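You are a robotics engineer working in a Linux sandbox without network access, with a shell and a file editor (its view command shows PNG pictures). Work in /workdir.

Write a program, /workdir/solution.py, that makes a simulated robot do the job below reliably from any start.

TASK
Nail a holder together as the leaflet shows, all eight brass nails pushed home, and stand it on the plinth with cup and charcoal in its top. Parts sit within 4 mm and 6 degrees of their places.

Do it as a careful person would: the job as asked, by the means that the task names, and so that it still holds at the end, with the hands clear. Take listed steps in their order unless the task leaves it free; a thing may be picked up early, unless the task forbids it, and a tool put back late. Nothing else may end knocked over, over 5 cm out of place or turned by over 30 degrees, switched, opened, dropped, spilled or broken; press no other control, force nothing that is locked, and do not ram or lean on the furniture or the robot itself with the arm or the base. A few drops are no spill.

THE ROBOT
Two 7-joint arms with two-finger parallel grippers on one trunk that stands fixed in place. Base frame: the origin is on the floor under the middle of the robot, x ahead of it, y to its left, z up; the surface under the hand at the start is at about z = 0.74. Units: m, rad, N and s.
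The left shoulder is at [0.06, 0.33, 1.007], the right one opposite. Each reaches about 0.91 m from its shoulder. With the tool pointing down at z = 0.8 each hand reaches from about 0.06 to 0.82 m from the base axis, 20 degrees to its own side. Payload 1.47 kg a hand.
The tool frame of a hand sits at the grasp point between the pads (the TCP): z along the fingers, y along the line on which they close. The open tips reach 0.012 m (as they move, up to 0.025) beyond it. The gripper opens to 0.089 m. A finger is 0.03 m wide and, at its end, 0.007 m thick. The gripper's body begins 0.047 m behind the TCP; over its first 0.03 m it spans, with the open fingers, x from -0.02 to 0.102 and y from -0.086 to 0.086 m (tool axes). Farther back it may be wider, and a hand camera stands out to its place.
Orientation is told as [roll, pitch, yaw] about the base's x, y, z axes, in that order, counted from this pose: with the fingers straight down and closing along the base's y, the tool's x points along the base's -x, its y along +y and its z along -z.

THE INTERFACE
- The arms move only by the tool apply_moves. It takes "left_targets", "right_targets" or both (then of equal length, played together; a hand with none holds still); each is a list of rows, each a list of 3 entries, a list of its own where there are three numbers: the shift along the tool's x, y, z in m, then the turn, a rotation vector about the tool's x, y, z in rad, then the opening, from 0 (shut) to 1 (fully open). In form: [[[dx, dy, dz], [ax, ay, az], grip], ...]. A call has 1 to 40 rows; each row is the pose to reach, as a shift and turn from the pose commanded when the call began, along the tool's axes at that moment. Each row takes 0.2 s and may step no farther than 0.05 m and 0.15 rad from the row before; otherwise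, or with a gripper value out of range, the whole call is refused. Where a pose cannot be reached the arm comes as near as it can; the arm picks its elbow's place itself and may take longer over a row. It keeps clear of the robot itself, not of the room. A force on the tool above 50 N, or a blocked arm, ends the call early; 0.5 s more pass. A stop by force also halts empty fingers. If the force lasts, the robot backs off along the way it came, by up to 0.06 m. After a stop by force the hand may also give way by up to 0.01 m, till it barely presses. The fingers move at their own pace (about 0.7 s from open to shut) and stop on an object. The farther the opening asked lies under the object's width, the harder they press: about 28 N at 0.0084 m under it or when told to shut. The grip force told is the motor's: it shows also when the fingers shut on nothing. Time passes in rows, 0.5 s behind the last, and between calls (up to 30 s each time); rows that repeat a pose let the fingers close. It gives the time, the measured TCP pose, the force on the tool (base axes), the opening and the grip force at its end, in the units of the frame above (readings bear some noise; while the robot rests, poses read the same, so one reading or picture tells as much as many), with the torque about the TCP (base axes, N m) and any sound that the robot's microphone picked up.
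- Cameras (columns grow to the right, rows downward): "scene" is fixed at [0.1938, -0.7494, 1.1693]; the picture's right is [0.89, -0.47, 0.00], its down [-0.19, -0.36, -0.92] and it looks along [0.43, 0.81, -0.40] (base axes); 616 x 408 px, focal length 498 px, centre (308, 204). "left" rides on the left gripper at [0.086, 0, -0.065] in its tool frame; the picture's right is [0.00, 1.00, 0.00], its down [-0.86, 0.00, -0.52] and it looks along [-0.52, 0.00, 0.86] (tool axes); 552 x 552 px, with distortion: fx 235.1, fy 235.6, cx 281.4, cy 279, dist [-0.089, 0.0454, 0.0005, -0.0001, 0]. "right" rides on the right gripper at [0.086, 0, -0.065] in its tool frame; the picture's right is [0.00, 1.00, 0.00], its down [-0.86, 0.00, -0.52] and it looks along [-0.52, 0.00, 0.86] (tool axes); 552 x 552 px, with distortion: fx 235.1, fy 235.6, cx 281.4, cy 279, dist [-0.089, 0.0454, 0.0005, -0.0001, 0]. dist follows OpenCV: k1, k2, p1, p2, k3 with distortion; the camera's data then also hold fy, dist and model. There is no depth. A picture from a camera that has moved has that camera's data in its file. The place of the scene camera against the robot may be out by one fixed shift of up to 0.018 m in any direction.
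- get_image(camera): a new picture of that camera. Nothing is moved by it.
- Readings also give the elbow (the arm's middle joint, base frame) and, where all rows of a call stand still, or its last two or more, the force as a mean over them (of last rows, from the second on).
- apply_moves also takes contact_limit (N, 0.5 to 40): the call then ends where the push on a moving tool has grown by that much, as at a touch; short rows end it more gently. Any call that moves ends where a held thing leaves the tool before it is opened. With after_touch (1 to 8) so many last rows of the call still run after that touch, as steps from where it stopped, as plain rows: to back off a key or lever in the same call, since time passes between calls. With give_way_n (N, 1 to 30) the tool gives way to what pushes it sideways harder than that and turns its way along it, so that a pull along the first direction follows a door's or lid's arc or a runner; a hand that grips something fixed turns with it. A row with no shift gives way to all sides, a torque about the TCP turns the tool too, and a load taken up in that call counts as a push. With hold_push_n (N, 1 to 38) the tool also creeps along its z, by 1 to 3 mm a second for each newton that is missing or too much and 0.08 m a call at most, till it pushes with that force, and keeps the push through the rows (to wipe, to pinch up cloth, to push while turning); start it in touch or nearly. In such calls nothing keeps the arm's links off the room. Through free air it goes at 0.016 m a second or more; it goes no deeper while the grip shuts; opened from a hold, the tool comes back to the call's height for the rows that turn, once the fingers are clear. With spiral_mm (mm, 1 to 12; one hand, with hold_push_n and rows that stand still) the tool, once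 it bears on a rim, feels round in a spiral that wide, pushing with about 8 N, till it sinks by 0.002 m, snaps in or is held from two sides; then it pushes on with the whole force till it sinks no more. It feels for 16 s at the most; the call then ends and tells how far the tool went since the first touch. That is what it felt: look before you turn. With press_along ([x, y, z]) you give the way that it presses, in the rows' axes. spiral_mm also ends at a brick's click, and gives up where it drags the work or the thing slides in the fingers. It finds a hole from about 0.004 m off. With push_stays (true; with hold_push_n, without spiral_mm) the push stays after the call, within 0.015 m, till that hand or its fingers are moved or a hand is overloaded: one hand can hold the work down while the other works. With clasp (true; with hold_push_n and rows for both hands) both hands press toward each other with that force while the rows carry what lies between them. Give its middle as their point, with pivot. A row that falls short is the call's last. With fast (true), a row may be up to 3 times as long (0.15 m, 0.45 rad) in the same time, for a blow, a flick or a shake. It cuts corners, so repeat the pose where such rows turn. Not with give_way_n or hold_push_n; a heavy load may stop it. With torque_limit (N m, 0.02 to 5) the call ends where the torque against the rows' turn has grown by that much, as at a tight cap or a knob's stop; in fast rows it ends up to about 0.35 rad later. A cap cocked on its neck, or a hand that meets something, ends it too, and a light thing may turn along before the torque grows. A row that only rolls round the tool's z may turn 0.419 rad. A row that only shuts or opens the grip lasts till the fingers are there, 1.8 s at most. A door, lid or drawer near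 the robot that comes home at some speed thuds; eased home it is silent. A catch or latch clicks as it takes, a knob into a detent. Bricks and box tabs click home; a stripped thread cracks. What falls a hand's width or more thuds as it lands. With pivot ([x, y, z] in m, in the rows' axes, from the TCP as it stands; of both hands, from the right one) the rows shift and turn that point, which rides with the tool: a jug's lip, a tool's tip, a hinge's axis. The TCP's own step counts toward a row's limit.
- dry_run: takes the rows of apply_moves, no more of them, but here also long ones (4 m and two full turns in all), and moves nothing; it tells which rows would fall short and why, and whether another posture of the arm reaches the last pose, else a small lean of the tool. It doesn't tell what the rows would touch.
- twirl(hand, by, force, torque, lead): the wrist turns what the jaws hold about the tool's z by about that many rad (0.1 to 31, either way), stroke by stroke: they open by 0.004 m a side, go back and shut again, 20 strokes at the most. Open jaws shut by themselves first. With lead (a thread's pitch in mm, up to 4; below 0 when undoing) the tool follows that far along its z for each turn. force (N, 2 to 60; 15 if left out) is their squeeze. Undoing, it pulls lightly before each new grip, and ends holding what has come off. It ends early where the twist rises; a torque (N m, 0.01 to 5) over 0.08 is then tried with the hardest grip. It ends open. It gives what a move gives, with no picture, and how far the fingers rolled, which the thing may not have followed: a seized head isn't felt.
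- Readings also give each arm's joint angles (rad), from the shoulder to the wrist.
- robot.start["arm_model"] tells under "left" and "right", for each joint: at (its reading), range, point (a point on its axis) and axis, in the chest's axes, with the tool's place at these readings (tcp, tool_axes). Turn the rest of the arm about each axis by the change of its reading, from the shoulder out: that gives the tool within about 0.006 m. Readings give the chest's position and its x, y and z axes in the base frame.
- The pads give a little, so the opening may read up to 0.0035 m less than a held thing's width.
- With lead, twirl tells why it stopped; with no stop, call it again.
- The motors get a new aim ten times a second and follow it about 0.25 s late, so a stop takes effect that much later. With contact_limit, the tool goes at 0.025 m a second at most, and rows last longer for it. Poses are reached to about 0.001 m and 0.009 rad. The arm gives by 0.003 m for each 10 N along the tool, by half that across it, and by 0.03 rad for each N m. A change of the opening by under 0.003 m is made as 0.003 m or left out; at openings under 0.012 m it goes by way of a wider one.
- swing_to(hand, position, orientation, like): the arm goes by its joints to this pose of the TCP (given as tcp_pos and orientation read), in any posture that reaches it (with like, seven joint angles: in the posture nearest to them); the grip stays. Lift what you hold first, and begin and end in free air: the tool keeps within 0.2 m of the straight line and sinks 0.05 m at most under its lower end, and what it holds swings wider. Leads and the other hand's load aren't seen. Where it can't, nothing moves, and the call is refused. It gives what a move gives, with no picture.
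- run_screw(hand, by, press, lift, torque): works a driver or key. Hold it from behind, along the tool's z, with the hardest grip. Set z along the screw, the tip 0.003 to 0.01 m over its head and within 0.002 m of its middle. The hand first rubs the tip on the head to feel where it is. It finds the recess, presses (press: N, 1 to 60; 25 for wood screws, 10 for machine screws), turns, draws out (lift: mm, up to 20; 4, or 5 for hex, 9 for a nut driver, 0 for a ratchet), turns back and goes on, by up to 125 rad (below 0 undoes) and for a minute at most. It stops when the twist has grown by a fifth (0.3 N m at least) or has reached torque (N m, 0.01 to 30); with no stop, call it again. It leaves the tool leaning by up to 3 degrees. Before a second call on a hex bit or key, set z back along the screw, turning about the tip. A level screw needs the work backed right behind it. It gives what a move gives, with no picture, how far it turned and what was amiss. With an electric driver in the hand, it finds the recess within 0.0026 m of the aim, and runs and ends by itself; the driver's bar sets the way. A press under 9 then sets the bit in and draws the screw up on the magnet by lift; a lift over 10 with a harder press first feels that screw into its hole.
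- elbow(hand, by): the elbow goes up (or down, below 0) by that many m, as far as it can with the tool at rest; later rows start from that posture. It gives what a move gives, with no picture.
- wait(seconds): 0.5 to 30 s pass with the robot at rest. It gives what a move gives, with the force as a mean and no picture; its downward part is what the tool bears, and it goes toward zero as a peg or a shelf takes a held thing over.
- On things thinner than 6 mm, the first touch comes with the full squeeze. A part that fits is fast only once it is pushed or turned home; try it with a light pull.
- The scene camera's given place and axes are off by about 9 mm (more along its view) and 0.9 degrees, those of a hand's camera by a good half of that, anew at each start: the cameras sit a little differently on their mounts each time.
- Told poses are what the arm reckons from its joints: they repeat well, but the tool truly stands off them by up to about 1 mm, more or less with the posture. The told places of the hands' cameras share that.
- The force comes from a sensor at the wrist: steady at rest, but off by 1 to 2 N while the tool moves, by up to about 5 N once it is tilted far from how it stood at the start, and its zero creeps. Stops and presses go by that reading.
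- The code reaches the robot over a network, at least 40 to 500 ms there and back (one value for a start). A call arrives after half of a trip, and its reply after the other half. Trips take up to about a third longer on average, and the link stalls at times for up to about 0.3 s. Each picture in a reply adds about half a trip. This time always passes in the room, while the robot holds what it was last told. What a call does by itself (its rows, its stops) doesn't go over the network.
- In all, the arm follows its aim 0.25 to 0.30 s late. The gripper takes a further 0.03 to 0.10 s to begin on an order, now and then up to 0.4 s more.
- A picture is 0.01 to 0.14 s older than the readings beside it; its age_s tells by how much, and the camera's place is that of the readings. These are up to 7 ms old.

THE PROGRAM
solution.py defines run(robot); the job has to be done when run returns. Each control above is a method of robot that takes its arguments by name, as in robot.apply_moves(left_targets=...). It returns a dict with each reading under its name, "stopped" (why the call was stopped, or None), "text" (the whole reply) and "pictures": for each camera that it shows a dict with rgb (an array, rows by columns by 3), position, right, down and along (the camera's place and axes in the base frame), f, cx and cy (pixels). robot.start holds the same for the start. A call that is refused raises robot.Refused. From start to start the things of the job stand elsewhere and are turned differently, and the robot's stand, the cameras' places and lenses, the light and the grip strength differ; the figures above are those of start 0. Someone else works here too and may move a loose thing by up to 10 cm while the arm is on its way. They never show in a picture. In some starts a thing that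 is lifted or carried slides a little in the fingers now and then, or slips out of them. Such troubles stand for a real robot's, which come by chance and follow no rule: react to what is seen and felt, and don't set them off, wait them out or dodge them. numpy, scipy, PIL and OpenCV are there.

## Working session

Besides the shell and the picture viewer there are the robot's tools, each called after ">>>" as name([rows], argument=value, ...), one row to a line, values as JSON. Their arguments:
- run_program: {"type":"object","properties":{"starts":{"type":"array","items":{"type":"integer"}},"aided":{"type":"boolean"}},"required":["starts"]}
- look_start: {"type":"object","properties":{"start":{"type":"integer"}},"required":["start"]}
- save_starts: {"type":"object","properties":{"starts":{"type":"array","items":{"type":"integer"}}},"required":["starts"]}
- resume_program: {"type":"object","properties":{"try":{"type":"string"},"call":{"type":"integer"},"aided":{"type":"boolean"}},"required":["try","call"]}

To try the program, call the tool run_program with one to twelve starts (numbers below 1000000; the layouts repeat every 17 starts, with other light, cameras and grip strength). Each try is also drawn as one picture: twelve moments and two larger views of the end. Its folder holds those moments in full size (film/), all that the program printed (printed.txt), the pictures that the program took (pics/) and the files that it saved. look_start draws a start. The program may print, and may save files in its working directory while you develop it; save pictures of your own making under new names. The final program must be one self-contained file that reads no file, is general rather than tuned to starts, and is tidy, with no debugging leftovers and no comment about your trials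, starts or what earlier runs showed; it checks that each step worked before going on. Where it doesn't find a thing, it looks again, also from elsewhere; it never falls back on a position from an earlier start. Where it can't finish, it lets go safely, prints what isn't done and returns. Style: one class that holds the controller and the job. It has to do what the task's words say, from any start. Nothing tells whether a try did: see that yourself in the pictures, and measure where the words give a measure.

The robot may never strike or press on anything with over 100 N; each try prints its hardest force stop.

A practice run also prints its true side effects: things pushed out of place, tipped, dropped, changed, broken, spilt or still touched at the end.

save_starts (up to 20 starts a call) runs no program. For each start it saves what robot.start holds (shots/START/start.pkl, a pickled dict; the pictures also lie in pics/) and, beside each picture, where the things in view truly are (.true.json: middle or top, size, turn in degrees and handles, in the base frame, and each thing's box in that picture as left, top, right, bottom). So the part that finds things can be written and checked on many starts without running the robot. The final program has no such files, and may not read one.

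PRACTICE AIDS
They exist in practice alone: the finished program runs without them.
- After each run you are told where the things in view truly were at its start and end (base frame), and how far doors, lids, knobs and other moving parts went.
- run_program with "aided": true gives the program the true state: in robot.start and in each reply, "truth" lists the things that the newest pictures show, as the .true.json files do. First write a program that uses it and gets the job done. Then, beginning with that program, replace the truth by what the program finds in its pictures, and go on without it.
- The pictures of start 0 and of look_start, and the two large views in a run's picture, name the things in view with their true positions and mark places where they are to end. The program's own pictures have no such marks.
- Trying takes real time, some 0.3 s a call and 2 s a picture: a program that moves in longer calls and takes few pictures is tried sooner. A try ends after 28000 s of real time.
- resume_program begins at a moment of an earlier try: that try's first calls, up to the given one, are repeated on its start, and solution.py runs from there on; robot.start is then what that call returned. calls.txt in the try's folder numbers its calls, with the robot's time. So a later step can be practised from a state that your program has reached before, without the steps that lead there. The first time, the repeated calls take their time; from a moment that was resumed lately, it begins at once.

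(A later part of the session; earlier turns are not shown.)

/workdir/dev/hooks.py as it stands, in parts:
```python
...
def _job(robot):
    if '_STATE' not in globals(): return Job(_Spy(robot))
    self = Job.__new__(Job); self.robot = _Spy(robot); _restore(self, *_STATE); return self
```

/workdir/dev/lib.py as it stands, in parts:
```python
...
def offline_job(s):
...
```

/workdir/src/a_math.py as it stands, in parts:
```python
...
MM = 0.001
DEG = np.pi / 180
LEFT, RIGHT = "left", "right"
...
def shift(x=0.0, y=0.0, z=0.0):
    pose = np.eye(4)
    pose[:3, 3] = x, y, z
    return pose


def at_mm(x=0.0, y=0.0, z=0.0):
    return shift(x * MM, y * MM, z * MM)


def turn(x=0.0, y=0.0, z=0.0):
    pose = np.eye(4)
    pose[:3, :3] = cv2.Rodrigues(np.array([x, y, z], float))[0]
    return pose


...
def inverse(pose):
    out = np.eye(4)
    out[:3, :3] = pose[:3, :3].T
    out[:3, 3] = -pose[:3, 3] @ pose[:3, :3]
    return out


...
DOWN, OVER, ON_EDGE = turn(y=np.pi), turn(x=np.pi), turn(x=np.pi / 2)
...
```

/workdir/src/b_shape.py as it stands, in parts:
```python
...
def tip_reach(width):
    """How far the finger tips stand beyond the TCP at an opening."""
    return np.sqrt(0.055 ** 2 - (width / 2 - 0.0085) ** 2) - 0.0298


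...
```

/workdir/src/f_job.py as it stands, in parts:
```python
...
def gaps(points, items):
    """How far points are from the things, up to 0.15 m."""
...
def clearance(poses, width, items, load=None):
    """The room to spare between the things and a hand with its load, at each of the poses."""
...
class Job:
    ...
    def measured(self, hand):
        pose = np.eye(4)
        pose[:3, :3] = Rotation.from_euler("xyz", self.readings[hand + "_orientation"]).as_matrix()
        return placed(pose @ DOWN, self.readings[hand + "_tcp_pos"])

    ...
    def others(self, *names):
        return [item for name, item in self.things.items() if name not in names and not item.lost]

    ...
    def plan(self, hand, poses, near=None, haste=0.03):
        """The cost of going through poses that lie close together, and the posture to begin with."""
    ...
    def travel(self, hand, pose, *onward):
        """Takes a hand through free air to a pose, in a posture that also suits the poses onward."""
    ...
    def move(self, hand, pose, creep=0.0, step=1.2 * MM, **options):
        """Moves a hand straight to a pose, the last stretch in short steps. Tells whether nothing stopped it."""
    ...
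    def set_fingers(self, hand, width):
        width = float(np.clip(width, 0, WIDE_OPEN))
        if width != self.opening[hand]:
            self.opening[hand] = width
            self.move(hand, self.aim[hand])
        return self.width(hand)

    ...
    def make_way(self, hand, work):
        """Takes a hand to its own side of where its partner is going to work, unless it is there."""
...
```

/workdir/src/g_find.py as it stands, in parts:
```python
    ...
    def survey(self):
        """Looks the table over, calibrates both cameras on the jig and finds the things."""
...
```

>>> run_program(starts=[43,44,45,46,47,50,53,54,56,59,63,70], aided=true)

```text
start 43: the program ran to its end; ended at 1217 s after 668 calls; force stops 0; side effects: none; picture: runs/029_start43/film.png
truly, at the start (base frame, m): small plinth middle [0.553, -0.188, 0.76], turned -77.0 degrees; drilled side panel middle [0.414, 0.326, 0.78], turned -104.0 degrees; drilled side panel middle [0.367, 0.338, 0.78], turned -104.0 degrees; drilled keyhole panel middle [0.558, 0.344, 0.764], turned 170.0 degrees; drilled keyhole panel middle [0.58, 0.467, 0.764], turned 170.0 degrees; tin cup middle [0.642, -0.362, 0.76], turned 169.0 degrees; charcoal tablet middle [0.455, -0.393, 0.748], turned 168.0 degrees; brass dome nail middle [0.387, 0.049, 0.744], turned 7.0 degrees; brass dome nail middle [0.411, -0.363, 0.744], turned 56.0 degrees; brass dome nail middle [0.351, 0.01, 0.744], turned -23.0 degrees; brass dome nail middle [0.353, -0.35, 0.744], turned 29.0 degrees; brass dome nail middle [0.342, -0.306, 0.744], turned -82.0 degrees; brass dome nail middle [0.39, -0.083, 0.744], turned -47.0 degrees; nail block middle [0.412, -0.22, 0.746], turned -90.0 degrees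; leaflet middle [0.746, 0.04, 0.873], turned -90.0 degrees
truly, at the end (base frame, m): small plinth middle [0.553, -0.188, 0.76], turned -77.0 degrees; drilled side panel middle [0.59, -0.18, 0.836], turned -165.0 degrees; drilled side panel middle [0.518, -0.197, 0.835], turned 12.0 degrees; drilled keyhole panel middle [0.547, -0.157, 0.836], turned -77.0 degrees; drilled keyhole panel middle [0.561, -0.219, 0.836], turned 103.0 degrees; tin cup middle [0.555, -0.188, 0.884], turned -77.0 degrees; charcoal tablet middle [0.555, -0.189, 0.876], turned -117.0 degrees; brass dome nail middle [0.528, -0.222, 0.785], turned 13.0 degrees; brass dome nail middle [0.592, -0.207, 0.786], turned 13.0 degrees; brass dome nail middle [0.506, -0.166, 0.885], turned -168.0 degrees; brass dome nail middle [0.602, -0.21, 0.886], turned 13.0 degrees; brass dome nail middle [0.521, -0.229, 0.885], turned 13.0 degrees; slotted block middle [0.39, 0.332, 0.754], turned -104.0 degrees; nail block middle [0.412, -0.22, 0.746], turned -90.0 degrees; panel rest middle [0.569, 0.403, 0.75], turned -100.0 degrees; leaflet middle [0.746, 0.04, 0.873], turned -90.0 degrees
T#640 the charcoal isn't where it was
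The holder is nailed together and stands on the plinth with cup and charcoal.
real 2588 cpu 254

start 44: the program ran to its end; ended at 1406 s after 710 calls; force stops 0; side effects: none; picture: runs/029_start44/film.png
truly, at the start (base frame, m): small plinth middle [0.576, -0.227, 0.76], turned -96.0 degrees; drilled side panel middle [0.47, 0.322, 0.78], turned -98.0 degrees; drilled side panel middle [0.423, 0.328, 0.78], turned -98.0 degrees; drilled keyhole panel middle [0.628, 0.295, 0.764], turned -169.0 degrees; drilled keyhole panel middle [0.603, 0.417, 0.764], turned -169.0 degrees; tin cup middle [0.566, -0.368, 0.76], turned -112.0 degrees; charcoal tablet middle [0.413, -0.065, 0.748], turned 28.0 degrees; brass dome nail middle [0.641, -0.38, 0.744], turned -63.0 degrees; brass dome nail middle [0.683, -0.445, 0.744], turned 176.0 degrees; brass dome nail middle [0.42, -0.01, 0.744], turned 172.0 degrees; nail block middle [0.462, -0.27, 0.746], turned -90.0 degrees; slotted block middle [0.447, 0.325, 0.754], turned -98.0 degrees; panel rest middle [0.616, 0.353, 0.75], turned -79.0 degrees; leaflet middle [0.796, -0.01, 0.873], turned -90.0 degrees
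truly, at the end (base frame, m): small plinth middle [0.576, -0.227, 0.76], turned -96.0 degrees; drilled side panel middle [0.613, -0.232, 0.835], turned 167.0 degrees; drilled side panel middle [0.539, -0.224, 0.835], turned 1.0 degrees; drilled keyhole panel middle [0.573, -0.26, 0.836], turned 84.0 degrees; drilled keyhole panel middle [0.58, -0.196, 0.836], turned -96.0 degrees; tin cup middle [0.578, -0.228, 0.884], turned -96.0 degrees; charcoal tablet middle [0.579, -0.227, 0.876], turned -15.0 degrees; brass dome nail middle [0.532, -0.256, 0.885], turned 157.0 degrees; slotted block middle [0.446, 0.325, 0.754], turned -98.0 degrees; nail block middle [0.462, -0.27, 0.746], turned -90.0 degrees; panel rest middle [0.616, 0.353, 0.75], turned -79.0 degrees; short slat middle [0.452, 0.66, 0.753], turned 0.0 degrees
truly, parts that move: light switch turns from -8 (shut) to 8 (open) degrees: 8 at the start, 8 to 8 on the way, 8 at the end
T#675 the charcoal isn't where it was
The holder is nailed together and stands on the plinth with cup and charcoal.
real 2848 cpu 254

start 45: the program ran to its end; ended at 1493 s after 730 calls; force stops 0; side effects: none; picture: runs/029_start45/film.png
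truly, at the start (base frame, m): small plinth middle [0.622, -0.12, 0.76], turned -68.0 degrees; drilled side panel middle [0.455, 0.367, 0.78], turned -74.0 degrees; drilled side panel middle [0.409, 0.354, 0.78], turned -74.0 degrees; drilled keyhole panel middle [0.661, 0.369, 0.764], turned 177.0 degrees; drilled keyhole panel middle [0.667, 0.494, 0.764], turned 177.0 degrees; tin cup middle [0.764, -0.303, 0.76], turned -80.0 degrees; charcoal tablet middle [0.551, -0.22, 0.748], turned -46.0 degrees; brass dome nail middle [0.508, -0.304, 0.744], turned -155.0 degrees; brass dome nail middle [0.437, -0.298, 0.744], turned -67.0 degrees; brass dome nail middle [0.451, -0.05, 0.744], turned 160.0 degrees; brass dome nail middle [0.621, -0.334, 0.744], turned -76.0 degrees; brass dome nail middle [0.513, -0.042, 0.744], turned 134.0 degrees; brass dome nail middle [0.394, -0.017, 0.744], turned 137.0 degrees; brass dome nail middle [0.394, -0.055, 0.744], turned -99.0 degrees; brass dome nail middle [0.668, -0.254, 0.744], turned 112.0 degrees; nail block middle [0.462, -0.17, 0.746], turned -90.0 degrees
truly, at the end (base frame, m): small plinth middle [0.622, -0.12, 0.76], turned -68.0 degrees; drilled side panel middle [0.657, -0.107, 0.835], turned -159.0 degrees; drilled side panel middle [0.588, -0.134, 0.835], turned 22.0 degrees; drilled keyhole panel middle [0.634, -0.15, 0.836], turned 111.0 degrees; drilled keyhole panel middle [0.611, -0.091, 0.836], turned -69.0 degrees; tin cup middle [0.624, -0.12, 0.884], turned -69.0 degrees; charcoal tablet middle [0.624, -0.124, 0.876], turned -25.0 degrees; brass dome nail middle [0.596, -0.166, 0.885], turned 33.0 degrees; brass dome nail middle [0.673, -0.136, 0.885], turned 20.0 degrees; slotted block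 middle [0.431, 0.361, 0.754], turned -74.0 degrees; nail block middle [0.462, -0.17, 0.746], turned -90.0 degrees; panel rest middle [0.664, 0.429, 0.75], turned -93.0 degrees; leaflet middle [0.796, 0.09, 0.873], turned -90.0 degrees
truly, parts that move: light switch turns from -8 (shut) to 8 (open) degrees: 8 at the start, 8 to 8 on the way, 8 at the end
T#381 the nail 2 isn't where it was
T#666 the holder doesn't come to rest where it should
The holder is nailed together and stands on the plinth with cup and charcoal.
real 3026 cpu 249

start 46: the program ran to its end; ended at 3258 s after 1571 calls; force stops 0; side effects: none; picture: runs/029_start46/film.png
truly, at the start (base frame, m): small plinth middle [0.742, -0.065, 0.76], turned 16.0 degrees; drilled side panel middle [0.61, 0.378, 0.78], turned -105.0 degrees; drilled side panel middle [0.564, 0.391, 0.78], turned -105.0 degrees; drilled keyhole panel middle [0.744, 0.429, 0.764], turned -172.0 degrees; drilled keyhole panel middle [0.727, 0.553, 0.764], turned -172.0 degrees; tin cup middle [0.9, -0.221, 0.76], turned 8.0 degrees; charcoal tablet middle [0.757, -0.245, 0.748], turned -87.0 degrees; brass dome nail middle [0.549, -0.018, 0.744], turned 116.0 degrees; brass dome nail middle [0.644, -0.006, 0.744], turned 154.0 degrees; brass dome nail middle [0.643, -0.239, 0.744], turned 26.0 degrees; nail block middle [0.612, -0.12, 0.746], turned -90.0 degrees; slotted block middle [0.587, 0.384, 0.754], turned -105.0 degrees
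truly, at the end (base frame, m): small plinth middle [0.74, -0.067, 0.76], turned 18.0 degrees; drilled side panel middle [0.729, -0.031, 0.835], turned -73.0 degrees; drilled side panel middle [0.751, -0.103, 0.835], turned 107.0 degrees; drilled keyhole panel middle [0.77, -0.058, 0.836], turned -163.0 degrees; drilled keyhole panel middle [0.709, -0.077, 0.836], turned 17.0 degrees; tin cup middle [0.74, -0.068, 0.884], turned 17.0 degrees; charcoal tablet middle [0.741, -0.067, 0.876], turned -115.0 degrees; brass dome nail middle [0.775, -0.091, 0.785], turned 163.0 degrees; brass dome nail middle [0.721, -0.117, 0.885], turned 101.0 degrees; brass dome nail middle [0.755, -0.028, 0.785], turned 0.0 degrees; brass dome nail middle [0.724, -0.107, 0.785], turned -74.0 degrees; brass dome nail middle [0.783, -0.097, 0.885], turned -85.0 degrees; brass dome nail middle [0.759, -0.018, 0.885], turned 96.0 degrees; slotted block middle [0.587, 0.385, 0.754], turned -105.0 degrees; nail block middle [0.612, -0.12, 0.746], turned -90.0 degrees; panel rest middle [0.736, 0.489, 0.75], turned -82.0 degrees
T#389 there is no way to hold the fallen nail 14
T#571 there is no way to hold the fallen nail 20
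T#756 the trough doesn't come to rest where it should
T#1029 a nail leans too much in the fingers
T#1314 there is no way to hold the fallen nail 27
The holder is nailed together and stands on the plinth with cup and charcoal.
real 5651 cpu 873

start 47: the program ran to its end; ended at 1833 s after 913 calls; force stops 0; side effects: none; picture: runs/029_start47/film.png
truly, at the start (base frame, m): small plinth middle [0.615, -0.002, 0.76], turned -100.0 degrees; drilled side panel middle [0.464, 0.499, 0.78], turned -87.0 degrees; drilled side panel middle [0.416, 0.496, 0.78], turned -87.0 degrees; drilled keyhole panel middle [0.59, 0.445, 0.764], turned -178.0 degrees; drilled keyhole panel middle [0.586, 0.57, 0.764], turned -178.0 degrees; tin cup middle [0.614, -0.116, 0.76], turned -180.0 degrees; charcoal tablet middle [0.764, -0.184, 0.748], turned 31.0 degrees; brass dome nail middle [0.436, 0.034, 0.744], turned -126.0 degrees; brass dome nail middle [0.533, -0.08, 0.744], turned 154.0 degrees; brass dome nail middle [0.41, -0.071, 0.744], turned -61.0 degrees; brass dome nail middle [0.438, 0.164, 0.744], turned 141.0 degrees; brass dome nail middle [0.514, 0.049, 0.744], turned -73.0 degrees; brass dome nail middle [0.374, -0.158, 0.744], turned 139.0 degrees; brass dome nail middle [0.645, -0.242, 0.744], turned -156.0 degrees; nail block middle [0.462, -0.07, 0.746], turned -90.0 degrees; leaflet middle [0.79, 0.203, 0.873], turned -89.0 degrees
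truly, at the end (base frame, m): small plinth middle [0.615, -0.002, 0.76], turned -100.0 degrees; drilled side panel middle [0.652, -0.009, 0.835], turned 170.0 degrees; drilled side panel middle [0.578, 0.005, 0.835], turned -10.0 degrees; drilled keyhole panel middle [0.61, -0.034, 0.836], turned 80.0 degrees; drilled keyhole panel middle [0.621, 0.03, 0.836], turned -100.0 degrees; tin cup middle [0.618, -0.002, 0.884], turned -100.0 degrees; charcoal tablet middle [0.619, -0.001, 0.876], turned 108.0 degrees; brass dome nail middle [0.586, 0.03, 0.785], turned 171.0 degrees; brass dome nail middle [0.58, 0.037, 0.885], turned 169.0 degrees; nail block middle [0.462, -0.07, 0.746], turned -90.0 degrees; panel rest middle [0.588, 0.505, 0.75], turned -88.0 degrees; leaflet middle [0.79, 0.203, 0.873], turned -89.0 degrees
truly, parts that move: light switch turns from -8 (shut) to 8 (open) degrees: 8 at the start, 8 to 8 on the way, 8 at the end
T#31 the side panel 1 slipped out of the left hand
T#157 the nail 3 slipped out of the right hand
The holder is nailed together and stands on the plinth with cup and charcoal.
real 3549 cpu 375

start 50: the program ran to its end; ended at 1577 s after 877 calls; force stops 1, the hardest at 50 N; side effects: none; picture: runs/029_start50/film.png
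truly, at the start (base frame, m): small plinth middle [0.572, -0.371, 0.76], turned 79.0 degrees; drilled side panel middle [0.51, 0.314, 0.78], turned -79.0 degrees; drilled side panel middle [0.463, 0.305, 0.78], turned -79.0 degrees; drilled keyhole panel middle [0.709, 0.321, 0.764], turned -180.0 degrees; drilled keyhole panel middle [0.708, 0.446, 0.764], turned -180.0 degrees; tin cup middle [0.757, -0.342, 0.76], turned -25.0 degrees; charcoal tablet middle [0.465, -0.074, 0.748], turned -33.0 degrees; brass dome nail middle [0.426, -0.125, 0.744], turned 163.0 degrees; brass dome nail middle [0.433, -0.274, 0.744], turned -73.0 degrees; nail block middle [0.512, -0.22, 0.746], turned -90.0 degrees; slotted block middle [0.487, 0.31, 0.754], turned -79.0 degrees
truly, at the end (base frame, m): small plinth middle [0.572, -0.371, 0.76], turned 80.0 degrees; drilled side panel middle [0.61, -0.377, 0.835], turned 170.0 degrees; drilled side panel middle [0.536, -0.364, 0.835], turned -10.0 degrees; drilled keyhole panel middle [0.567, -0.402, 0.836], turned 80.0 degrees; drilled keyhole panel middle [0.579, -0.339, 0.836], turned -100.0 degrees; tin cup middle [0.575, -0.371, 0.884], turned 80.0 degrees; charcoal tablet middle [0.574, -0.375, 0.876], turned -92.0 degrees; brass dome nail middle [0.526, -0.395, 0.885], turned -10.0 degrees; brass dome nail middle [0.608, -0.41, 0.885], turned 160.0 degrees; slotted block middle [0.487, 0.31, 0.754], turned -79.0 degrees; nail block middle [0.512, -0.22, 0.746], turned -90.0 degrees; panel rest middle [0.709, 0.381, 0.75], turned -90.0 degrees
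T#535 a nail is loose
T#805 the plinth isn't where it was
The holder is nailed together and stands on the plinth with cup and charcoal.
real 3619 cpu 322

start 53: the program ran to its end; ended at 1478 s after 629 calls; force stops 0; side effects: none; picture: runs/029_start53/film.png
truly, at the start (base frame, m): small plinth middle [0.564, -0.067, 0.76], turned -80.0 degrees; drilled side panel middle [0.412, 0.458, 0.78], turned -72.0 degrees; drilled side panel middle [0.366, 0.443, 0.78], turned -72.0 degrees; drilled keyhole panel middle [0.55, 0.413, 0.764], turned 180.0 degrees; drilled keyhole panel middle [0.55, 0.538, 0.764], turned 180.0 degrees; tin cup middle [0.633, -0.209, 0.76], turned 63.0 degrees; charcoal tablet middle [0.546, -0.2, 0.748], turned -102.0 degrees; brass dome nail middle [0.423, -0.254, 0.744], turned 9.0 degrees; brass dome nail middle [0.384, 0.086, 0.744], turned 111.0 degrees; brass dome nail middle [0.345, 0.03, 0.744], turned 135.0 degrees; nail block middle [0.412, -0.12, 0.746], turned -90.0 degrees; slotted block middle [0.389, 0.451, 0.754], turned -72.0 degrees
truly, at the end (base frame, m): small plinth middle [0.564, -0.067, 0.76], turned -80.0 degrees; drilled side panel middle [0.533, 0.283, 0.802], turned -175.0 degrees; drilled side panel middle [0.533, 0.208, 0.802], turned 175.0 degrees; drilled keyhole panel middle [0.55, 0.413, 0.764], turned 180.0 degrees; drilled keyhole panel middle [0.534, 0.245, 0.834], turned -180.0 degrees; tin cup middle [0.633, -0.209, 0.76], turned 63.0 degrees; charcoal tablet middle [0.546, -0.2, 0.748], turned -102.0 degrees; brass dome nail middle [0.521, -0.263, 0.744], turned 100.0 degrees; brass dome nail middle [0.636, 0.015, 0.751], turned 141.0 degrees; brass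 dome nail middle [0.476, -0.147, 0.744], turned -92.0 degrees; brass dome nail middle [0.555, -0.15, 0.744], turned 74.0 degrees; brass dome nail middle [0.378, -0.092, 0.756], turned 127.0 degrees; slotted block middle [0.389, 0.45, 0.754], turned -73.0 degrees; nail block middle [0.412, -0.12, 0.746], turned -90.0 degrees; panel rest middle [0.55, 0.473, 0.75], turned -90.0 degrees; leaflet middle [0.753, 0.157, 0.873], turned -90.0 degrees
T#139 the left hand met something
T#176 the nail 5 isn't where it was
T#216 the right hand missed the fallen nail 10
T#249 the fallen nail 9 isn't where it was
T#284 the left hand met something
T#371 the left hand met something
T#409 the left hand met something
T#450 the nail 1 slipped out of the right hand
T#478 the left hand met something
T#516 the left hand met something
T#554 the left hand met something
T#589 the left hand met something
T#627 the fallen nail 11 slipped out of the right hand
Stopped because the fallen nail 11 slipped out of the right hand. Not done: push nail 3 home in keyhole panel 1; push nail 4 home in keyhole panel 1; turn it over into bay B; lay keyhole panel 2 on; push nail 1 home in keyhole panel 2; push nail 2 home in keyhole panel 2; push nail 3 home in keyhole panel 2; push nail 4 home in keyhole panel 2; stand the holder on the plinth; hang the cup in the holder; lay the charcoal in the cup
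real 3316 cpu 1060

start 54: the program ran to its end; ended at 1472 s after 784 calls; force stops 1, the hardest at 63 N; side effects: none; picture: runs/029_start54/film.png
truly, at the start (base frame, m): small plinth middle [0.663, -0.139, 0.76], turned 70.0 degrees; drilled side panel middle [0.515, 0.335, 0.78], turned -74.0 degrees; drilled side panel middle [0.469, 0.322, 0.78], turned -74.0 degrees; drilled keyhole panel middle [0.642, 0.291, 0.764], turned 179.0 degrees; drilled keyhole panel middle [0.644, 0.416, 0.764], turned 179.0 degrees; tin cup middle [0.669, -0.343, 0.76], turned 102.0 degrees; charcoal tablet middle [0.576, -0.337, 0.748], turned 176.0 degrees; brass dome nail middle [0.436, -0.114, 0.744], turned -171.0 degrees; brass dome nail middle [0.433, -0.318, 0.744], turned -173.0 degrees; brass dome nail middle [0.457, -0.171, 0.744], turned 82.0 degrees; brass dome nail middle [0.478, 0.081, 0.744], turned -156.0 degrees; brass dome nail middle [0.458, -0.213, 0.744], turned -114.0 degrees; nail block middle [0.512, -0.22, 0.746], turned -90.0 degrees
truly, at the end (base frame, m): small plinth middle [0.663, -0.139, 0.76], turned 70.0 degrees; drilled side panel middle [0.697, -0.152, 0.835], turned 161.0 degrees; drilled side panel middle [0.627, -0.127, 0.835], turned -19.0 degrees; drilled keyhole panel middle [0.652, -0.17, 0.836], turned 71.0 degrees; drilled keyhole panel middle [0.673, -0.109, 0.836], turned -109.0 degrees; tin cup middle [0.664, -0.14, 0.884], turned 71.0 degrees; charcoal tablet middle [0.664, -0.142, 0.876], turned -171.0 degrees; brass dome nail middle [0.685, -0.175, 0.785], turned -18.0 degrees; brass dome nail middle [0.69, -0.184, 0.885], turned -13.0 degrees; brass dome nail middle [0.612, -0.157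, 0.885], turned -7.0 degrees; brass dome nail middle [0.622, -0.154, 0.785], turned -20.0 degrees; slotted block middle [0.491, 0.329, 0.754], turned -74.0 degrees; nail block middle [0.512, -0.22, 0.746], turned -90.0 degrees; panel rest middle [0.643, 0.351, 0.75], turned -91.0 degrees; leaflet middle [0.843, 0.084, 0.873], turned -91.0 degrees
truly, parts that move: light switch turns from -8 (shut) to 8 (open) degrees: 8 at the start, 8 to 8 on the way, 8 at the end
T#434 the nail 8 slipped out of the right hand
T#465 the right arm was stopped on its way
T#521 the right hand met something
The holder is nailed together and stands on the plinth with cup and charcoal.
real 2924 cpu 307

start 56: the program ran to its end; ended at 1732 s after 790 calls; force stops 0; side effects: none; picture: runs/029_start56/film.png
truly, at the start (base frame, m): small plinth middle [0.504, -0.115, 0.76], turned 163.0 degrees; drilled side panel middle [0.352, 0.428, 0.78], turned -81.0 degrees; drilled side panel middle [0.304, 0.421, 0.78], turned -81.0 degrees; drilled keyhole panel middle [0.474, 0.342, 0.764], turned 180.0 degrees; drilled keyhole panel middle [0.475, 0.467, 0.764], turned 180.0 degrees; tin cup middle [0.49, -0.268, 0.76], turned -102.0 degrees; charcoal tablet middle [0.566, -0.285, 0.748], turned 1.0 degrees; brass dome nail middle [0.336, -0.018, 0.744], turned 91.0 degrees; brass dome nail middle [0.281, 0.126, 0.744], turned -56.0 degrees; brass dome nail middle [0.29, -0.113, 0.744], turned 168.0 degrees; brass dome nail middle [0.288, 0.015, 0.744], turned -150.0 degrees; brass dome nail middle [0.337, -0.072, 0.744], turned 64.0 degrees; brass dome nail middle [0.355, -0.322, 0.744], turned 171.0 degrees; brass dome nail middle [0.381, -0.107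, 0.744], turned 59.0 degrees; nail block middle [0.361, -0.243, 0.746], turned -90.0 degrees; leaflet middle [0.694, 0.096, 0.873], turned -92.0 degrees
truly, at the end (base frame, m): small plinth middle [0.504, -0.115, 0.76], turned 163.0 degrees; drilled side panel middle [0.493, -0.15, 0.835], turned 72.0 degrees; drilled side panel middle [0.515, -0.078, 0.835], turned -107.0 degrees; drilled keyhole panel middle [0.473, -0.105, 0.836], turned -17.0 degrees; drilled keyhole panel middle [0.535, -0.123, 0.836], turned 163.0 degrees; tin cup middle [0.505, -0.114, 0.884], turned -17.0 degrees; charcoal tablet middle [0.506, -0.115, 0.876], turned 82.0 degrees; brass dome nail middle [0.539, -0.09, 0.785], turned 73.0 degrees; brass dome nail middle [0.489, -0.074, 0.785], turned 72.0 degrees; brass dome nail middle [0.461, -0.144, 0.885], turned -109.0 degrees; brass dome nail middle [0.52, -0.154, 0.785], turned 74.0 degrees; brass dome nail middle [0.485, -0.065, 0.885], turned -108.0 degrees; brass dome nail middle [0.469, -0.138, 0.785], turned -109.0 degrees; brass dome nail middle [0.523, -0.163, 0.885], turned 73.0 degrees; nail block middle [0.361, -0.24, 0.746], turned -90.0 degrees; panel rest middle [0.475, 0.402, 0.75], turned -90.0 degrees
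T#560 the right hand missed the fallen nail 9
T#602 the fallen nail 10 slipped out of the right hand
The holder is nailed together and stands on the plinth with cup and charcoal.
real 3263 cpu 329

start 59: the program ran to its end; ended at 1380 s after 727 calls; force stops 0; side effects: none; picture: runs/029_start59/film.png
truly, at the start (base frame, m): small plinth middle [0.579, -0.049, 0.76], turned 25.0 degrees; drilled side panel middle [0.454, 0.499, 0.78], turned -98.0 degrees; drilled side panel middle [0.406, 0.506, 0.78], turned -98.0 degrees; drilled keyhole panel middle [0.622, 0.491, 0.764], turned -167.0 degrees; drilled keyhole panel middle [0.595, 0.613, 0.764], turned -167.0 degrees; tin cup middle [0.48, -0.244, 0.76], turned 152.0 degrees; charcoal tablet middle [0.663, -0.2, 0.748], turned 134.0 degrees; brass dome nail middle [0.384, -0.089, 0.744], turned 168.0 degrees; brass dome nail middle [0.408, 0.142, 0.744], turned 91.0 degrees; brass dome nail middle [0.395, 0.179, 0.744], turned -130.0 degrees; brass dome nail middle [0.396, -0.149, 0.744], turned -124.0 degrees; brass dome nail middle [0.468, 0.156, 0.744], turned 64.0 degrees; nail block middle [0.462, -0.07, 0.746], turned -90.0 degrees; leaflet middle [0.786, 0.197, 0.873], turned -90.0 degrees
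truly, at the end (base frame, m): small plinth middle [0.579, -0.049, 0.76], turned 25.0 degrees; drilled side panel middle [0.596, -0.083, 0.835], turned 115.0 degrees; drilled side panel middle [0.564, -0.015, 0.835], turned -64.0 degrees; drilled keyhole panel middle [0.551, -0.063, 0.836], turned 25.0 degrees; drilled keyhole panel middle [0.609, -0.035, 0.836], turned -155.0 degrees; tin cup middle [0.58, -0.05, 0.884], turned -155.0 degrees; charcoal tablet middle [0.583, -0.049, 0.876], turned -92.0 degrees; brass dome nail middle [0.57, -0.09, 0.785], turned -65.0 degrees; brass dome nail middle [0.542, -0.03, 0.785], turned -66.0 degrees; brass dome nail middle [0.568, -0.1, 0.885], turned -65.0 degrees; brass dome nail middle [0.532, -0.026, 0.885], turned -64.0 degrees; slotted block middle [0.429, 0.503, 0.754], turned -98.0 degrees; nail block middle [0.462, -0.07, 0.746], turned -90.0 degrees; panel rest middle [0.61, 0.551, 0.75], turned -77.0 degrees; leaflet middle [0.786, 0.197, 0.873], turned -90.0 degrees
truly, parts that move: light switch turns from -8 (shut) to 8 (open) degrees: 8 at the start, 8 to 8 on the way, 8 at the end
The holder is nailed together and stands on the plinth with cup and charcoal.
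real 2784 cpu 298

start 63: the program ran to its end; ended at 3159 s after 1532 calls; force stops 0; side effects: none; picture: runs/029_start63/film.png
truly, at the start (base frame, m): small plinth middle [0.742, -0.065, 0.76], turned 16.0 degrees; drilled side panel middle [0.61, 0.378, 0.78], turned -105.0 degrees; drilled side panel middle [0.564, 0.391, 0.78], turned -105.0 degrees; drilled keyhole panel middle [0.744, 0.429, 0.764], turned -172.0 degrees; drilled keyhole panel middle [0.727, 0.553, 0.764], turned -172.0 degrees; tin cup middle [0.9, -0.221, 0.76], turned 8.0 degrees; charcoal tablet middle [0.757, -0.245, 0.748], turned -87.0 degrees; brass dome nail middle [0.549, -0.018, 0.744], turned 116.0 degrees; brass dome nail middle [0.643, -0.239, 0.744], turned 26.0 degrees; brass dome nail middle [0.56, 0.082, 0.744], turned 174.0 degrees; nail block middle [0.612, -0.12, 0.746], turned -90.0 degrees; slotted block middle [0.587, 0.384, 0.754], turned -105.0 degrees; panel rest middle [0.736, 0.489, 0.75], turned -82.0 degrees
truly, at the end (base frame, m): small plinth middle [0.742, -0.065, 0.76], turned 16.0 degrees; drilled side panel middle [0.731, -0.028, 0.835], turned -72.0 degrees; drilled side panel middle [0.754, -0.1, 0.835], turned 107.0 degrees; drilled keyhole panel middle [0.773, -0.055, 0.836], turned -163.0 degrees; drilled keyhole panel middle [0.712, -0.073, 0.836], turned 17.0 degrees; tin cup middle [0.745, -0.065, 0.884], turned -162.0 degrees; charcoal tablet middle [0.746, -0.067, 0.876], turned -98.0 degrees; brass dome nail middle [0.699, -0.034, 0.885], turned 160.0 degrees; brass dome nail middle [0.724, -0.114, 0.885], turned 97.0 degrees; brass dome nail middle [0.727, -0.104, 0.785], turned -73.0 degrees;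 brass dome nail middle [0.707, -0.04, 0.785], turned -74.0 degrees; slotted block middle [0.587, 0.385, 0.754], turned -105.0 degrees; nail block middle [0.612, -0.12, 0.746], turned -90.0 degrees; panel rest middle [0.736, 0.489, 0.75], turned -82.0 degrees
truly, parts that move: light switch turns from -8 (shut) to 8 (open) degrees: 8 at the start, 8 to 8 on the way, 8 at the end
T#390 there is no way to hold the fallen nail 14
T#435 a nail hole isn't to be seen
T#444 a nail hole isn't to be seen
T#676 the right hand missed the fallen nail 17
T#1158 there is no way to hold the fallen nail 24
T#1346 a nail hole isn't to be seen
T#1355 a nail hole isn't to be seen
The holder is nailed together and stands on the plinth with cup and charcoal.
real 5486 cpu 846

start 70: the program ran to its end; ended at 2589 s after 1126 calls; force stops 0; side effects: none; picture: runs/029_start70/film.png
truly, at the start (base frame, m): small plinth middle [0.564, -0.067, 0.76], turned -80.0 degrees; drilled side panel middle [0.412, 0.458, 0.78], turned -72.0 degrees; drilled side panel middle [0.366, 0.443, 0.78], turned -72.0 degrees; drilled keyhole panel middle [0.55, 0.413, 0.764], turned 180.0 degrees; drilled keyhole panel middle [0.55, 0.538, 0.764], turned 180.0 degrees; tin cup middle [0.633, -0.209, 0.76], turned 63.0 degrees; charcoal tablet middle [0.546, -0.2, 0.748], turned -102.0 degrees; brass dome nail middle [0.521, -0.263, 0.744], turned 100.0 degrees; brass dome nail middle [0.423, -0.254, 0.744], turned 9.0 degrees; brass dome nail middle [0.384, 0.086, 0.744], turned 111.0 degrees; brass dome nail middle [0.476, -0.147, 0.744], turned -92.0 degrees; brass dome nail middle [0.555, -0.15, 0.744], turned 74.0 degrees; brass dome nail middle [0.345, 0.03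, 0.744], turned 135.0 degrees; nail block middle [0.412, -0.12, 0.746], turned -90.0 degrees; leaflet middle [0.753, 0.157, 0.873], turned -90.0 degrees; slotted block middle [0.389, 0.451, 0.754], turned -72.0 degrees
truly, at the end (base frame, m): small plinth middle [0.558, -0.071, 0.76], turned -77.0 degrees; drilled side panel middle [0.534, 0.058, 0.801], turned 176.0 degrees; drilled side panel middle [0.533, 0.132, 0.801], turned -175.0 degrees; drilled keyhole panel middle [0.534, 0.095, 0.833], turned -180.0 degrees; drilled keyhole panel middle [0.534, 0.095, 0.769], turned -180.0 degrees; tin cup middle [0.633, -0.209, 0.76], turned 63.0 degrees; charcoal tablet middle [0.546, -0.2, 0.748], turned -102.0 degrees; brass dome nail middle [0.483, 0.128, 0.828], turned -78.0 degrees; brass dome nail middle [0.484, 0.061, 0.775], turned 110.0 degrees; brass dome nail middle [0.584, 0.054, 0.834], turned 94.0 degrees; brass dome nail middle [0.628, 0.095, 0.743], turned -165.0 degrees; brass dome nail middle [0.584, 0.054, 0.769], turned 58.0 degrees; nail block middle [0.412, -0.12, 0.746], turned -90.0 degrees; slotted block middle [0.389, 0.45, 0.754], turned -72.0 degrees; panel rest middle [0.55, 0.473, 0.75], turned -90.0 degrees; leaflet middle [0.753, 0.157, 0.873], turned -90.0 degrees
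T#140 the left hand met something
T#176 the left hand met something
T#211 the nail 8 isn't where it was
T#329 the left hand met something
T#365 the left hand met something
T#454 the left hand met something
T#594 the left hand met something
T#631 the left hand met something
T#666 the left hand met something
T#696 the right hand missed the fallen nail 20
T#837 there is no way to shift the fallen nail 21
T#839 there is no way to shift the fallen nail 21
T#839 there is no way to shift the fallen nail 21
T#899 there is no way to shift the fallen nail 21
T#907 the left hand met something
T#969 there is no way to shift the fallen nail 23
T#971 there is no way to shift the fallen nail 23
T#1035 the left hand met something
T#1061 there is no way to shift the fallen nail 24
T#1123 there is no way to shift the fallen nail 24
T#1124 there is no way to shift the fallen nail 24
T#1124 there is no way to shift the fallen nail 24
T#1124 there is no way to shift the fallen nail 24
T#1124 there is no way to shift the fallen nail 24
T#1124 there is no way to shift the fallen nail 24
T#1124 there is no way to shift the fallen nail 24
T#1124 there is no way to shift the fallen nail 24
Stopped because there is no way to shift the fallen nail 24. Not done: push nail 4 home in keyhole panel 2; stand the holder on the plinth; hang the cup in the holder; lay the charcoal in the cup
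real 7280 cpu 3688
```

```bash
cd /workdir; dev/L 029_start53 130 140 220 | cut -c1-220 | grep -v "pinch? [2-9][0-9]"; echo; for r in 53 70; do grep -B3 "TROUBLE the left hand met" runs/029_start$r/log.txt | grep CONTACT | cut -c1-130; done
```

```text
#130 256s move l <[480.6 211.3 861.8] [0.2 3.9 179.8]> e [2.2 -1.9 13.6] F [-8.6 0.1 23.9] w 0 21.7
#130 256s    press 2.9128 [-0.6309 0.4627 -0.0367] 24.2704 [7.2734 0.175]
#131 257s move l <[480.2 212.6 862.2] [0 3.4 179.9]> e [0.2 0.8 0.4] F [0.7 0 1.3] w 0 22.9
#131 257s pressed to 3.3343 [0.7 0 1.3] True
#132 258s move l <[478.5 212.2 889.2] [0 3.5 179.9]> e [0.1 0.5 0.4] F [0.2 0.1 0.3] w 0 22.5
#132 258s === STATE 132 after push nail 1 home in keyhole panel 1
#132 258s === STEP push nail 2 home in keyhole panel 1
#132 258s pinch? 13.8581 <[637.9 103.7 768] [-0 -18.5 44]> [12.1923 0.1799 19.5891] []
#132 258s pinch? 14.1484 <[636.8 105.6 768.2] [0.2 -19.8 47.1]> [13.2728 0.0965 15.6559] []
#132 258s pinch? 19.9255 <[630.6 94.6 765.3] [0.8 -0.1 90.4]> [-9.1562 -0.1085 24.6157] []
#132 258s pinch? 15.6818 <[636 105.7 768] [0 18.5 -136.3]> [-12.2175 -0.0418 19.6352] []
#132 258s pinch? 15.1088 <[633.9 113.9 765.8] [1.2 1.6 -98.1]> [-10.783 -0.006 13.9985] []
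#132 258s pinch? 16.8544 <[632.5 111.2 766.9] [0.1 8.8 -89.7]> [-11.3876 0.016 17.523] []
#132 258s pinch? 9.8021 <[641.2 94.2 765.6] [-0 5.3 0.1]> [6.1016 0.2707 35.4088] [np.float64(11.8)]
#132 258s aside nail 6 left 11.8435 114
#133 290s move l <[478.5 212.3 888.9] [0 3.4 179.9]> e [0.1 0.6 0.1] F [0.2 0.1 0.3] w 88.7 0.1
#134 294s swing l <[641.4 94.7 886.6] [0.2 5.4 0.2]> e [0.2 0.5 -0.5] F [0.1 0.4 -0.1] w 88.7 0.1 q [0 0.7 0.5 1.3 -0.3 1.3 -2.6]
#135 296s move l <[641.1 94.3 867.2] [-0.1 5.3 0.2]> e [-0.1 0.1 0.1] F [0 0 0.2] w 88.7 0.1
#136 296s pic 27 l take<set_aside
#136 296s refit nail 6 0.9334 <[632.7 103.4 745.1] [-90.4 90 152.1]> by [-0.1615 -0.4424 0.6026] [0.0152 0.0293 -0.7324] True
#137 297s move l <[641.2 94.3 867.3] [-0.1 5.3 0.2]> e [-0 0.1 0.2] F [0.2 -0.1 0.2] w 35.5 0.1
#138 301s move l <[641.3 94.5 791.3] [-0.3 5.3 0.2]> e [0.1 0.3 27.7] F [0.3 0.1 0] w 35.5 0 stopped in row 5 (left hand): CONTACT
#139 303s move l <[641.1 94.3 866.9] [-0.1 5.3 0.2]> e [-0.1 0.1 -0.2] F [0.3 0.1 -0.2] w 35.5 0
#139 303s TROUBLE the left hand met something 
#139 303s === STATE 139 trouble
#140 304s move l <[641.1 93.9 897.8] [-0.2 5.2 0.2]> e [-0.1 -0.3 0.7] F [0.1 0.4 -0.2] w 35.5 0

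#138 301s   . move l <[641.3 94.5 791.3] [-0.3 5.3 0.2]> e [0.1 0.3 27.7] F [0.3 0.1 0] w 35.5 0 stopped in row 5 (left hand): CON
#283 679s   . move l <[641.3 98.9 791.5] [0.3 5.1 0.1]> e [-0.2 0.4 28] F [-0.8 0.4 1.1] w 34.8 0.1 stopped in row 5 (left hand): 
#370 860s   . move l <[641.5 97.1 791.7] [0 4.9 -0.1]> e [0 -0.2 27.9] F [0.3 -0.4 0.5] w 30.7 0.1 stopped in row 5 (left hand): C
#408 954s   . move l <[642.2 96.9 791.4] [0.2 5.2 0.3]> e [0.7 -0.1 27.6] F [0.2 -0.5 0.1] w 31.2 0 stopped in row 5 (left hand): 
#477 1117s   . move l <[641 119.7 794.4] [-3.6 6 -0.4]> e [0.4 -0.4 31.6] F [-0.5 0.2 0.9] w 0 22 stopped in row 5 (left hand): CO
#515 1213s   . move l <[644.3 96.1 791.5] [0.1 5 -0.1]> e [2.8 0.3 27.7] F [-1 -0.4 0.6] w 30.5 0.1 stopped in row 5 (left hand): 
#553 1312s   . move l <[640.7 96.6 791.5] [0.1 5.1 0.3]> e [-0.7 0.3 27.7] F [-0.7 0.1 1.1] w 30.7 0.1 stopped in row 5 (left hand
#588 1405s   . move l <[643.6 95.5 791.2] [-0.3 5.8 0.5]> e [2.6 -0.4 27.4] F [-0.3 0 1.3] w 34 0.1 stopped in row 5 (left hand): 
#139 300s   . move l <[642.4 94.8 793.2] [0 4.8 0.2]> e [-0.2 0.4 29.7] F [-0.8 -0.4 1.4] w 33.6 0 stopped in row 5 (left hand): C
#175 389s   . move l <[642.4 95.8 793.2] [-0 4.8 -0.1]> e [-0.3 0.2 29.5] F [-0.7 -0.6 1.1] w 32.8 0 stopped in row 5 (left hand):
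#328 777s   . move l <[578.8 -5.8 774.4] [-6.7 -22.4 46.9]> e [-2.8 -2.2 9.6] F [-0.4 -0.5 0.5] w 0 20.8 stopped in row 4 (left ha
#364 870s   . move l <[643.1 97 793] [0.2 4.6 0.3]> e [0.4 0.3 29.3] F [-0.8 0 1.2] w 31.6 0 stopped in row 5 (left hand): CONTACT
#453 1048s   . move l <[642.8 94.8 792.5] [-0.1 4.4 0.2]> e [0.1 -0.2 28.9] F [0.1 0.3 -0.6] w 32.4 0.1 stopped in row 5 (left han
#593 1351s   . move l <[642.6 96.5 792.9] [0.2 4.8 0.2]> e [-0.1 0.6 29.3] F [-0.4 -0.3 1.1] w 32.8 0 stopped in row 5 (left hand)
#630 1438s   . move l <[642.7 96.1 793] [0.1 4.9 0.1]> e [0.2 -0.1 29.3] F [0.1 -0.2 0.5] w 32.4 0.2 stopped in row 5 (left hand):
#665 1525s   . move l <[645.4 68.5 773.5] [5.7 5.7 -0.6]> e [1.1 -0.6 10.5] F [0.8 -0.8 -0.2] w 0 22.9 stopped in row 5 (left hand
#906 2045s   . move l <[640.8 76.2 790.1] [-3.2 9 1.4]> e [0.2 0 26.3] F [0.3 0.2 0.7] w 0 20.6 stopped in row 5 (left hand): CONT
#1034 2382s   . move l <[639.5 123.6 792.8] [0.7 8.6 2.4]> e [-0.1 0.4 28.8] F [0.8 0 0.9] w 0 23.4 stopped in row 5 (left hand): 
```

```bash
cd /workdir && cat > dev/x_body.py <<'E'
def run(robot):
    self=_job(robot); self.survey(); J=self.things['jig'].pose; Lf=self.things['leaflet']; h=RIGHT
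    self.make_way(LEFT,J@shift(0,0,.15)@DOWN); self.set_fingers(h,0); tip=tip_reach(0)/MM
    def probe(name,start,way,lim=2):
        self.travel(h,shift(z=.09)@start,start)
        ok=self.move(h,start,contact_limit=3)
        if ok: ok=not self.move(h,shift(*np.array(way)*MM)@start,1,0.7*MM,contact_limit=lim)
        m=self.measured(h); print(name,ok,((inverse(J)@m)[:3,3]/MM).round(1),'model room %.1f'%(clearance([m],0,self.others('table'))[0]/MM),'leaflet gap of tcp %.1f'%(gaps(m[None,:3,3],[Lf])[0]/MM))
        if ok: self.move(h,start)
        self.move(h,shift(z=.09)@start)
    probe('finger on post x',J@at_mm(112,-125,92+tip)@DOWN,(-20,0,0))
    probe('finger on post y',J@at_mm(72,-158,92+tip)@turn(z=-90*DEG)@DOWN,(0,20,0))
    for yaw in (-90,90):
        for z in (26,14):
            probe('body yaw %d tips %d'%(yaw,z),J@at_mm(30,-168,z+tip)@turn(z=yaw*DEG)@DOWN,(0,22,0))
    for lean in (0,5,10,16):
        p=J@at_mm(100,-75,130+tip)@turn(y=lean*DEG)@DOWN
        while clearance([p],0,[Lf])[0]>4*MM: p=at_mm(1)@p
        probe('leaflet lean %d'%lean,p,(27,0,0),1.5)
E
python3 dev/build.py dev/x_body.py
```

```text
built 2303
unused: []
unknown attrs: []
```

>>> run_program(starts=[16], aided=true)

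```text
start 16: the program crashed; ended at 69 s after 26 calls; force stops 0; side effects: none; picture: runs/030_start16/film.png
truly, at the start (base frame, m): small plinth middle [0.571, -0.371, 0.76], turned 79.0 degrees; drilled side panel middle [0.51, 0.314, 0.78], turned -79.0 degrees; drilled side panel middle [0.463, 0.305, 0.78], turned -79.0 degrees; drilled keyhole panel middle [0.709, 0.321, 0.764], turned -180.0 degrees; drilled keyhole panel middle [0.708, 0.446, 0.764], turned -180.0 degrees; tin cup middle [0.757, -0.342, 0.76], turned -25.0 degrees; charcoal tablet middle [0.465, -0.074, 0.748], turned -33.0 degrees; brass dome nail middle [0.48, 0.189, 0.744], turned -100.0 degrees; brass dome nail middle [0.6, -0.28, 0.744], turned 175.0 degrees; brass dome nail middle [0.474, 0.013, 0.744], turned 59.0 degrees; brass dome nail middle [0.426, -0.125, 0.744], turned 163.0 degrees; brass dome nail middle [0.433, -0.274, 0.744], turned -73.0 degrees; nail block middle [0.512, -0.22, 0.746], turned -90.0 degrees; slotted block middle [0.487, 0.31, 0.754], turned -79.0 degrees; leaflet middle [0.837, 0.045, 0.873], turned -91.0 degrees
truly, at the end (base frame, m): small plinth middle [0.571, -0.371, 0.76], turned 79.0 degrees; drilled side panel middle [0.51, 0.314, 0.78], turned -79.0 degrees; drilled side panel middle [0.463, 0.305, 0.78], turned -79.0 degrees; drilled keyhole panel middle [0.709, 0.321, 0.764], turned -180.0 degrees; drilled keyhole panel middle [0.708, 0.446, 0.764], turned -180.0 degrees; tin cup middle [0.757, -0.342, 0.76], turned -25.0 degrees; charcoal tablet middle [0.465, -0.074, 0.748], turned -33.0 degrees; brass dome nail middle [0.48, 0.189, 0.744], turned -100.0 degrees; brass dome nail middle [0.645, -0.155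, 0.744], turned -40.0 degrees; brass dome nail middle [0.474, 0.013, 0.744], turned 59.0 degrees; brass dome nail middle [0.638, -0.193, 0.744], turned -14.0 degrees; brass dome nail middle [0.426, -0.125, 0.744], turned 163.0 degrees; brass dome nail middle [0.632, -0.088, 0.744], turned 154.0 degrees; brass dome nail middle [0.433, -0.274, 0.744], turned -73.0 degrees; slotted block middle [0.487, 0.31, 0.754], turned -79.0 degrees; nail block middle [0.512, -0.22, 0.746], turned -90.0 degrees
Traceback (most recent call last):
  File "solution.py", line 2295, in run
    probe('finger on post x',J@at_mm(112,-125,92+tip)@DOWN,(-20,0,0))
    ~~~~~^^^^^^^^^^^^^^^^^^^^^^^^^^^^^^^^^^^^^^^^^^^^^^^^^^^^^^^^^^^^
  File "solution.py", line 2289, in probe
    self.travel(h,shift(z=.09)@start,start)
    ~~~~~~~~~~~^^^^^^^^^^^^^^^^^^^^^^^^^^^^
  File "solution.py", line 1370, in travel
    raise NoWay(f"a pose is out of the {hand} arm's reach")
<run_path>.NoWay: a pose is out of the right arm's reach
```

```bash
cd /workdir && python3 - <<'E'
exec(open('dev/lib.py').read())
for s in (2,4,5,6,7,9):
    self=offline_job(s); J=self.things['jig'].pose; tip=24.5
    P=[J@at_mm(112,-125,92+tip)@DOWN,J@at_mm(72,-158,92+tip)@turn(z=-90*DEG)@DOWN]+[J@at_mm(30,-168,z+tip)@turn(z=yaw*DEG)@DOWN for yaw in(-90,90) for z in (26,14)]
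    print(s,(clearance(P,0,self.others())/MM).round(),[round(float(self.plan(RIGHT,[shift(z=.09)@p,p])[0])if self.plan(RIGHT,[shift(z=.09)@p,p])[0]<99 else 99) for p in P])
E
```

```text
2 [8. 8. 9. 4. 9. 4.] [99, 0, 0, 0, 1, 1]
4 [ 8.  8. 10.  4. 10.  4.] [0, 0, 0, 0, 1, 1]
5 [8. 8. 8. 4. 8. 4.] [0, 0, 0, 0, 1, 1]
6 [ 8.  8. 10.  4. 10.  4.] [0, 0, 0, 0, 1, 1]
7 [ 8.  8. 10.  4. 10.  4.] [0, 0, 0, 0, 1, 1]
9 [ 8.  8. 10.  4. 10.  4.] [0, 0, 0, 0, 1, 1]
```

```bash
cd /workdir && sed -i 's/        self.travel(h,shift(z=.09)@start,start)/        try: self.travel(h,shift(z=.09)@start,start)\n        except Trouble as e: return print(name,e)/' dev/x_body.py && python3 dev/build.py dev/x_body.py
```

```text
built 2304
unused: []
unknown attrs: []
```

>>> run_program(starts=[6], aided=true)

```text
start 6: the program ran to its end; ended at 201 s after 77 calls; force stops 0; side effects: none; picture: runs/031_start6/film.png
truly, at the start (base frame, m): small plinth middle [0.435, -0.163, 0.76], turned -102.0 degrees; drilled side panel middle [0.301, 0.376, 0.78], turned -105.0 degrees; drilled side panel middle [0.255, 0.388, 0.78], turned -105.0 degrees; drilled keyhole panel middle [0.439, 0.306, 0.764], turned -180.0 degrees; drilled keyhole panel middle [0.438, 0.431, 0.764], turned -180.0 degrees; tin cup middle [0.443, -0.294, 0.76], turned -149.0 degrees; charcoal tablet middle [0.274, -0.036, 0.748], turned -171.0 degrees; brass dome nail middle [0.229, -0.036, 0.744], turned 139.0 degrees; brass dome nail middle [0.28, -0.381, 0.744], turned 114.0 degrees; brass dome nail middle [0.619, -0.268, 0.744], turned 135.0 degrees; brass dome nail middle [0.315, -0.332, 0.744], turned 86.0 degrees; brass dome nail middle [0.247, 0.079, 0.744], turned -152.0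 degrees; brass dome nail middle [0.264, 0.039, 0.744], turned 52.0 degrees; brass dome nail middle [0.299, -0.119, 0.744], turned 6.0 degrees; brass dome nail middle [0.366, -0.433, 0.744], turned -115.0 degrees; leaflet middle [0.648, 0.046, 0.873], turned -91.0 degrees
truly, at the end (base frame, m): small plinth middle [0.435, -0.163, 0.76], turned -102.0 degrees; drilled side panel middle [0.301, 0.376, 0.78], turned -105.0 degrees; drilled side panel middle [0.255, 0.388, 0.78], turned -105.0 degrees; drilled keyhole panel middle [0.439, 0.306, 0.764], turned -180.0 degrees; drilled keyhole panel middle [0.438, 0.431, 0.764], turned -180.0 degrees; tin cup middle [0.443, -0.294, 0.76], turned -149.0 degrees; charcoal tablet middle [0.274, -0.036, 0.748], turned -171.0 degrees; brass dome nail middle [0.229, -0.036, 0.744], turned 139.0 degrees; brass dome nail middle [0.28, -0.381, 0.744], turned 114.0 degrees; brass dome nail middle [0.619, -0.268, 0.744], turned 135.0 degrees; brass dome nail middle [0.315, -0.332, 0.744], turned 86.0 degrees; brass dome nail middle [0.247, 0.079, 0.744], turned -152.0 degrees; brass dome nail middle [0.264, 0.039, 0.744], turned 52.0 degrees; brass dome nail middle [0.299, -0.119, 0.744], turned 6.0 degrees; leaflet middle [0.65, 0.046, 0.873], turned -91.0 degrees; panel rest middle [0.439, 0.366, 0.75], turned -90.0 degrees
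finger on post x True [ 103.8 -125.   116.6] model room -0.3 leaflet gap of tcp 65.5
finger on post y True [  72.4 -148.7  116.5] model room -1.1 leaflet gap of tcp 92.5
body yaw -90 tips 26 True [  30.5 -160.6   50.3] model room 2.8 leaflet gap of tcp 96.5
body yaw -90 tips 14 True [  29.7 -161.1   38.5] model room 2.0 leaflet gap of tcp 91.4
body yaw 90 tips 26 True [  29.8 -150.6   50.9] model room -6.0 leaflet gap of tcp 97.6
body yaw 90 tips 14 True [  30.  -153.7   38.8] model room -4.3 leaflet gap of tcp 91.4
leaflet lean 0 True [174.8 -74.6 154.7] model room -0.7 leaflet gap of tcp 23.0
leaflet lean 5 True [176.3 -74.8 154.1] model room -1.3 leaflet gap of tcp 21.4
leaflet lean 10 True [178.1 -75.  155.1] model room -5.5 leaflet gap of tcp 20.3
leaflet lean 16 True [167.1 -74.7 154.4] model room -6.3 leaflet gap of tcp 29.6
```

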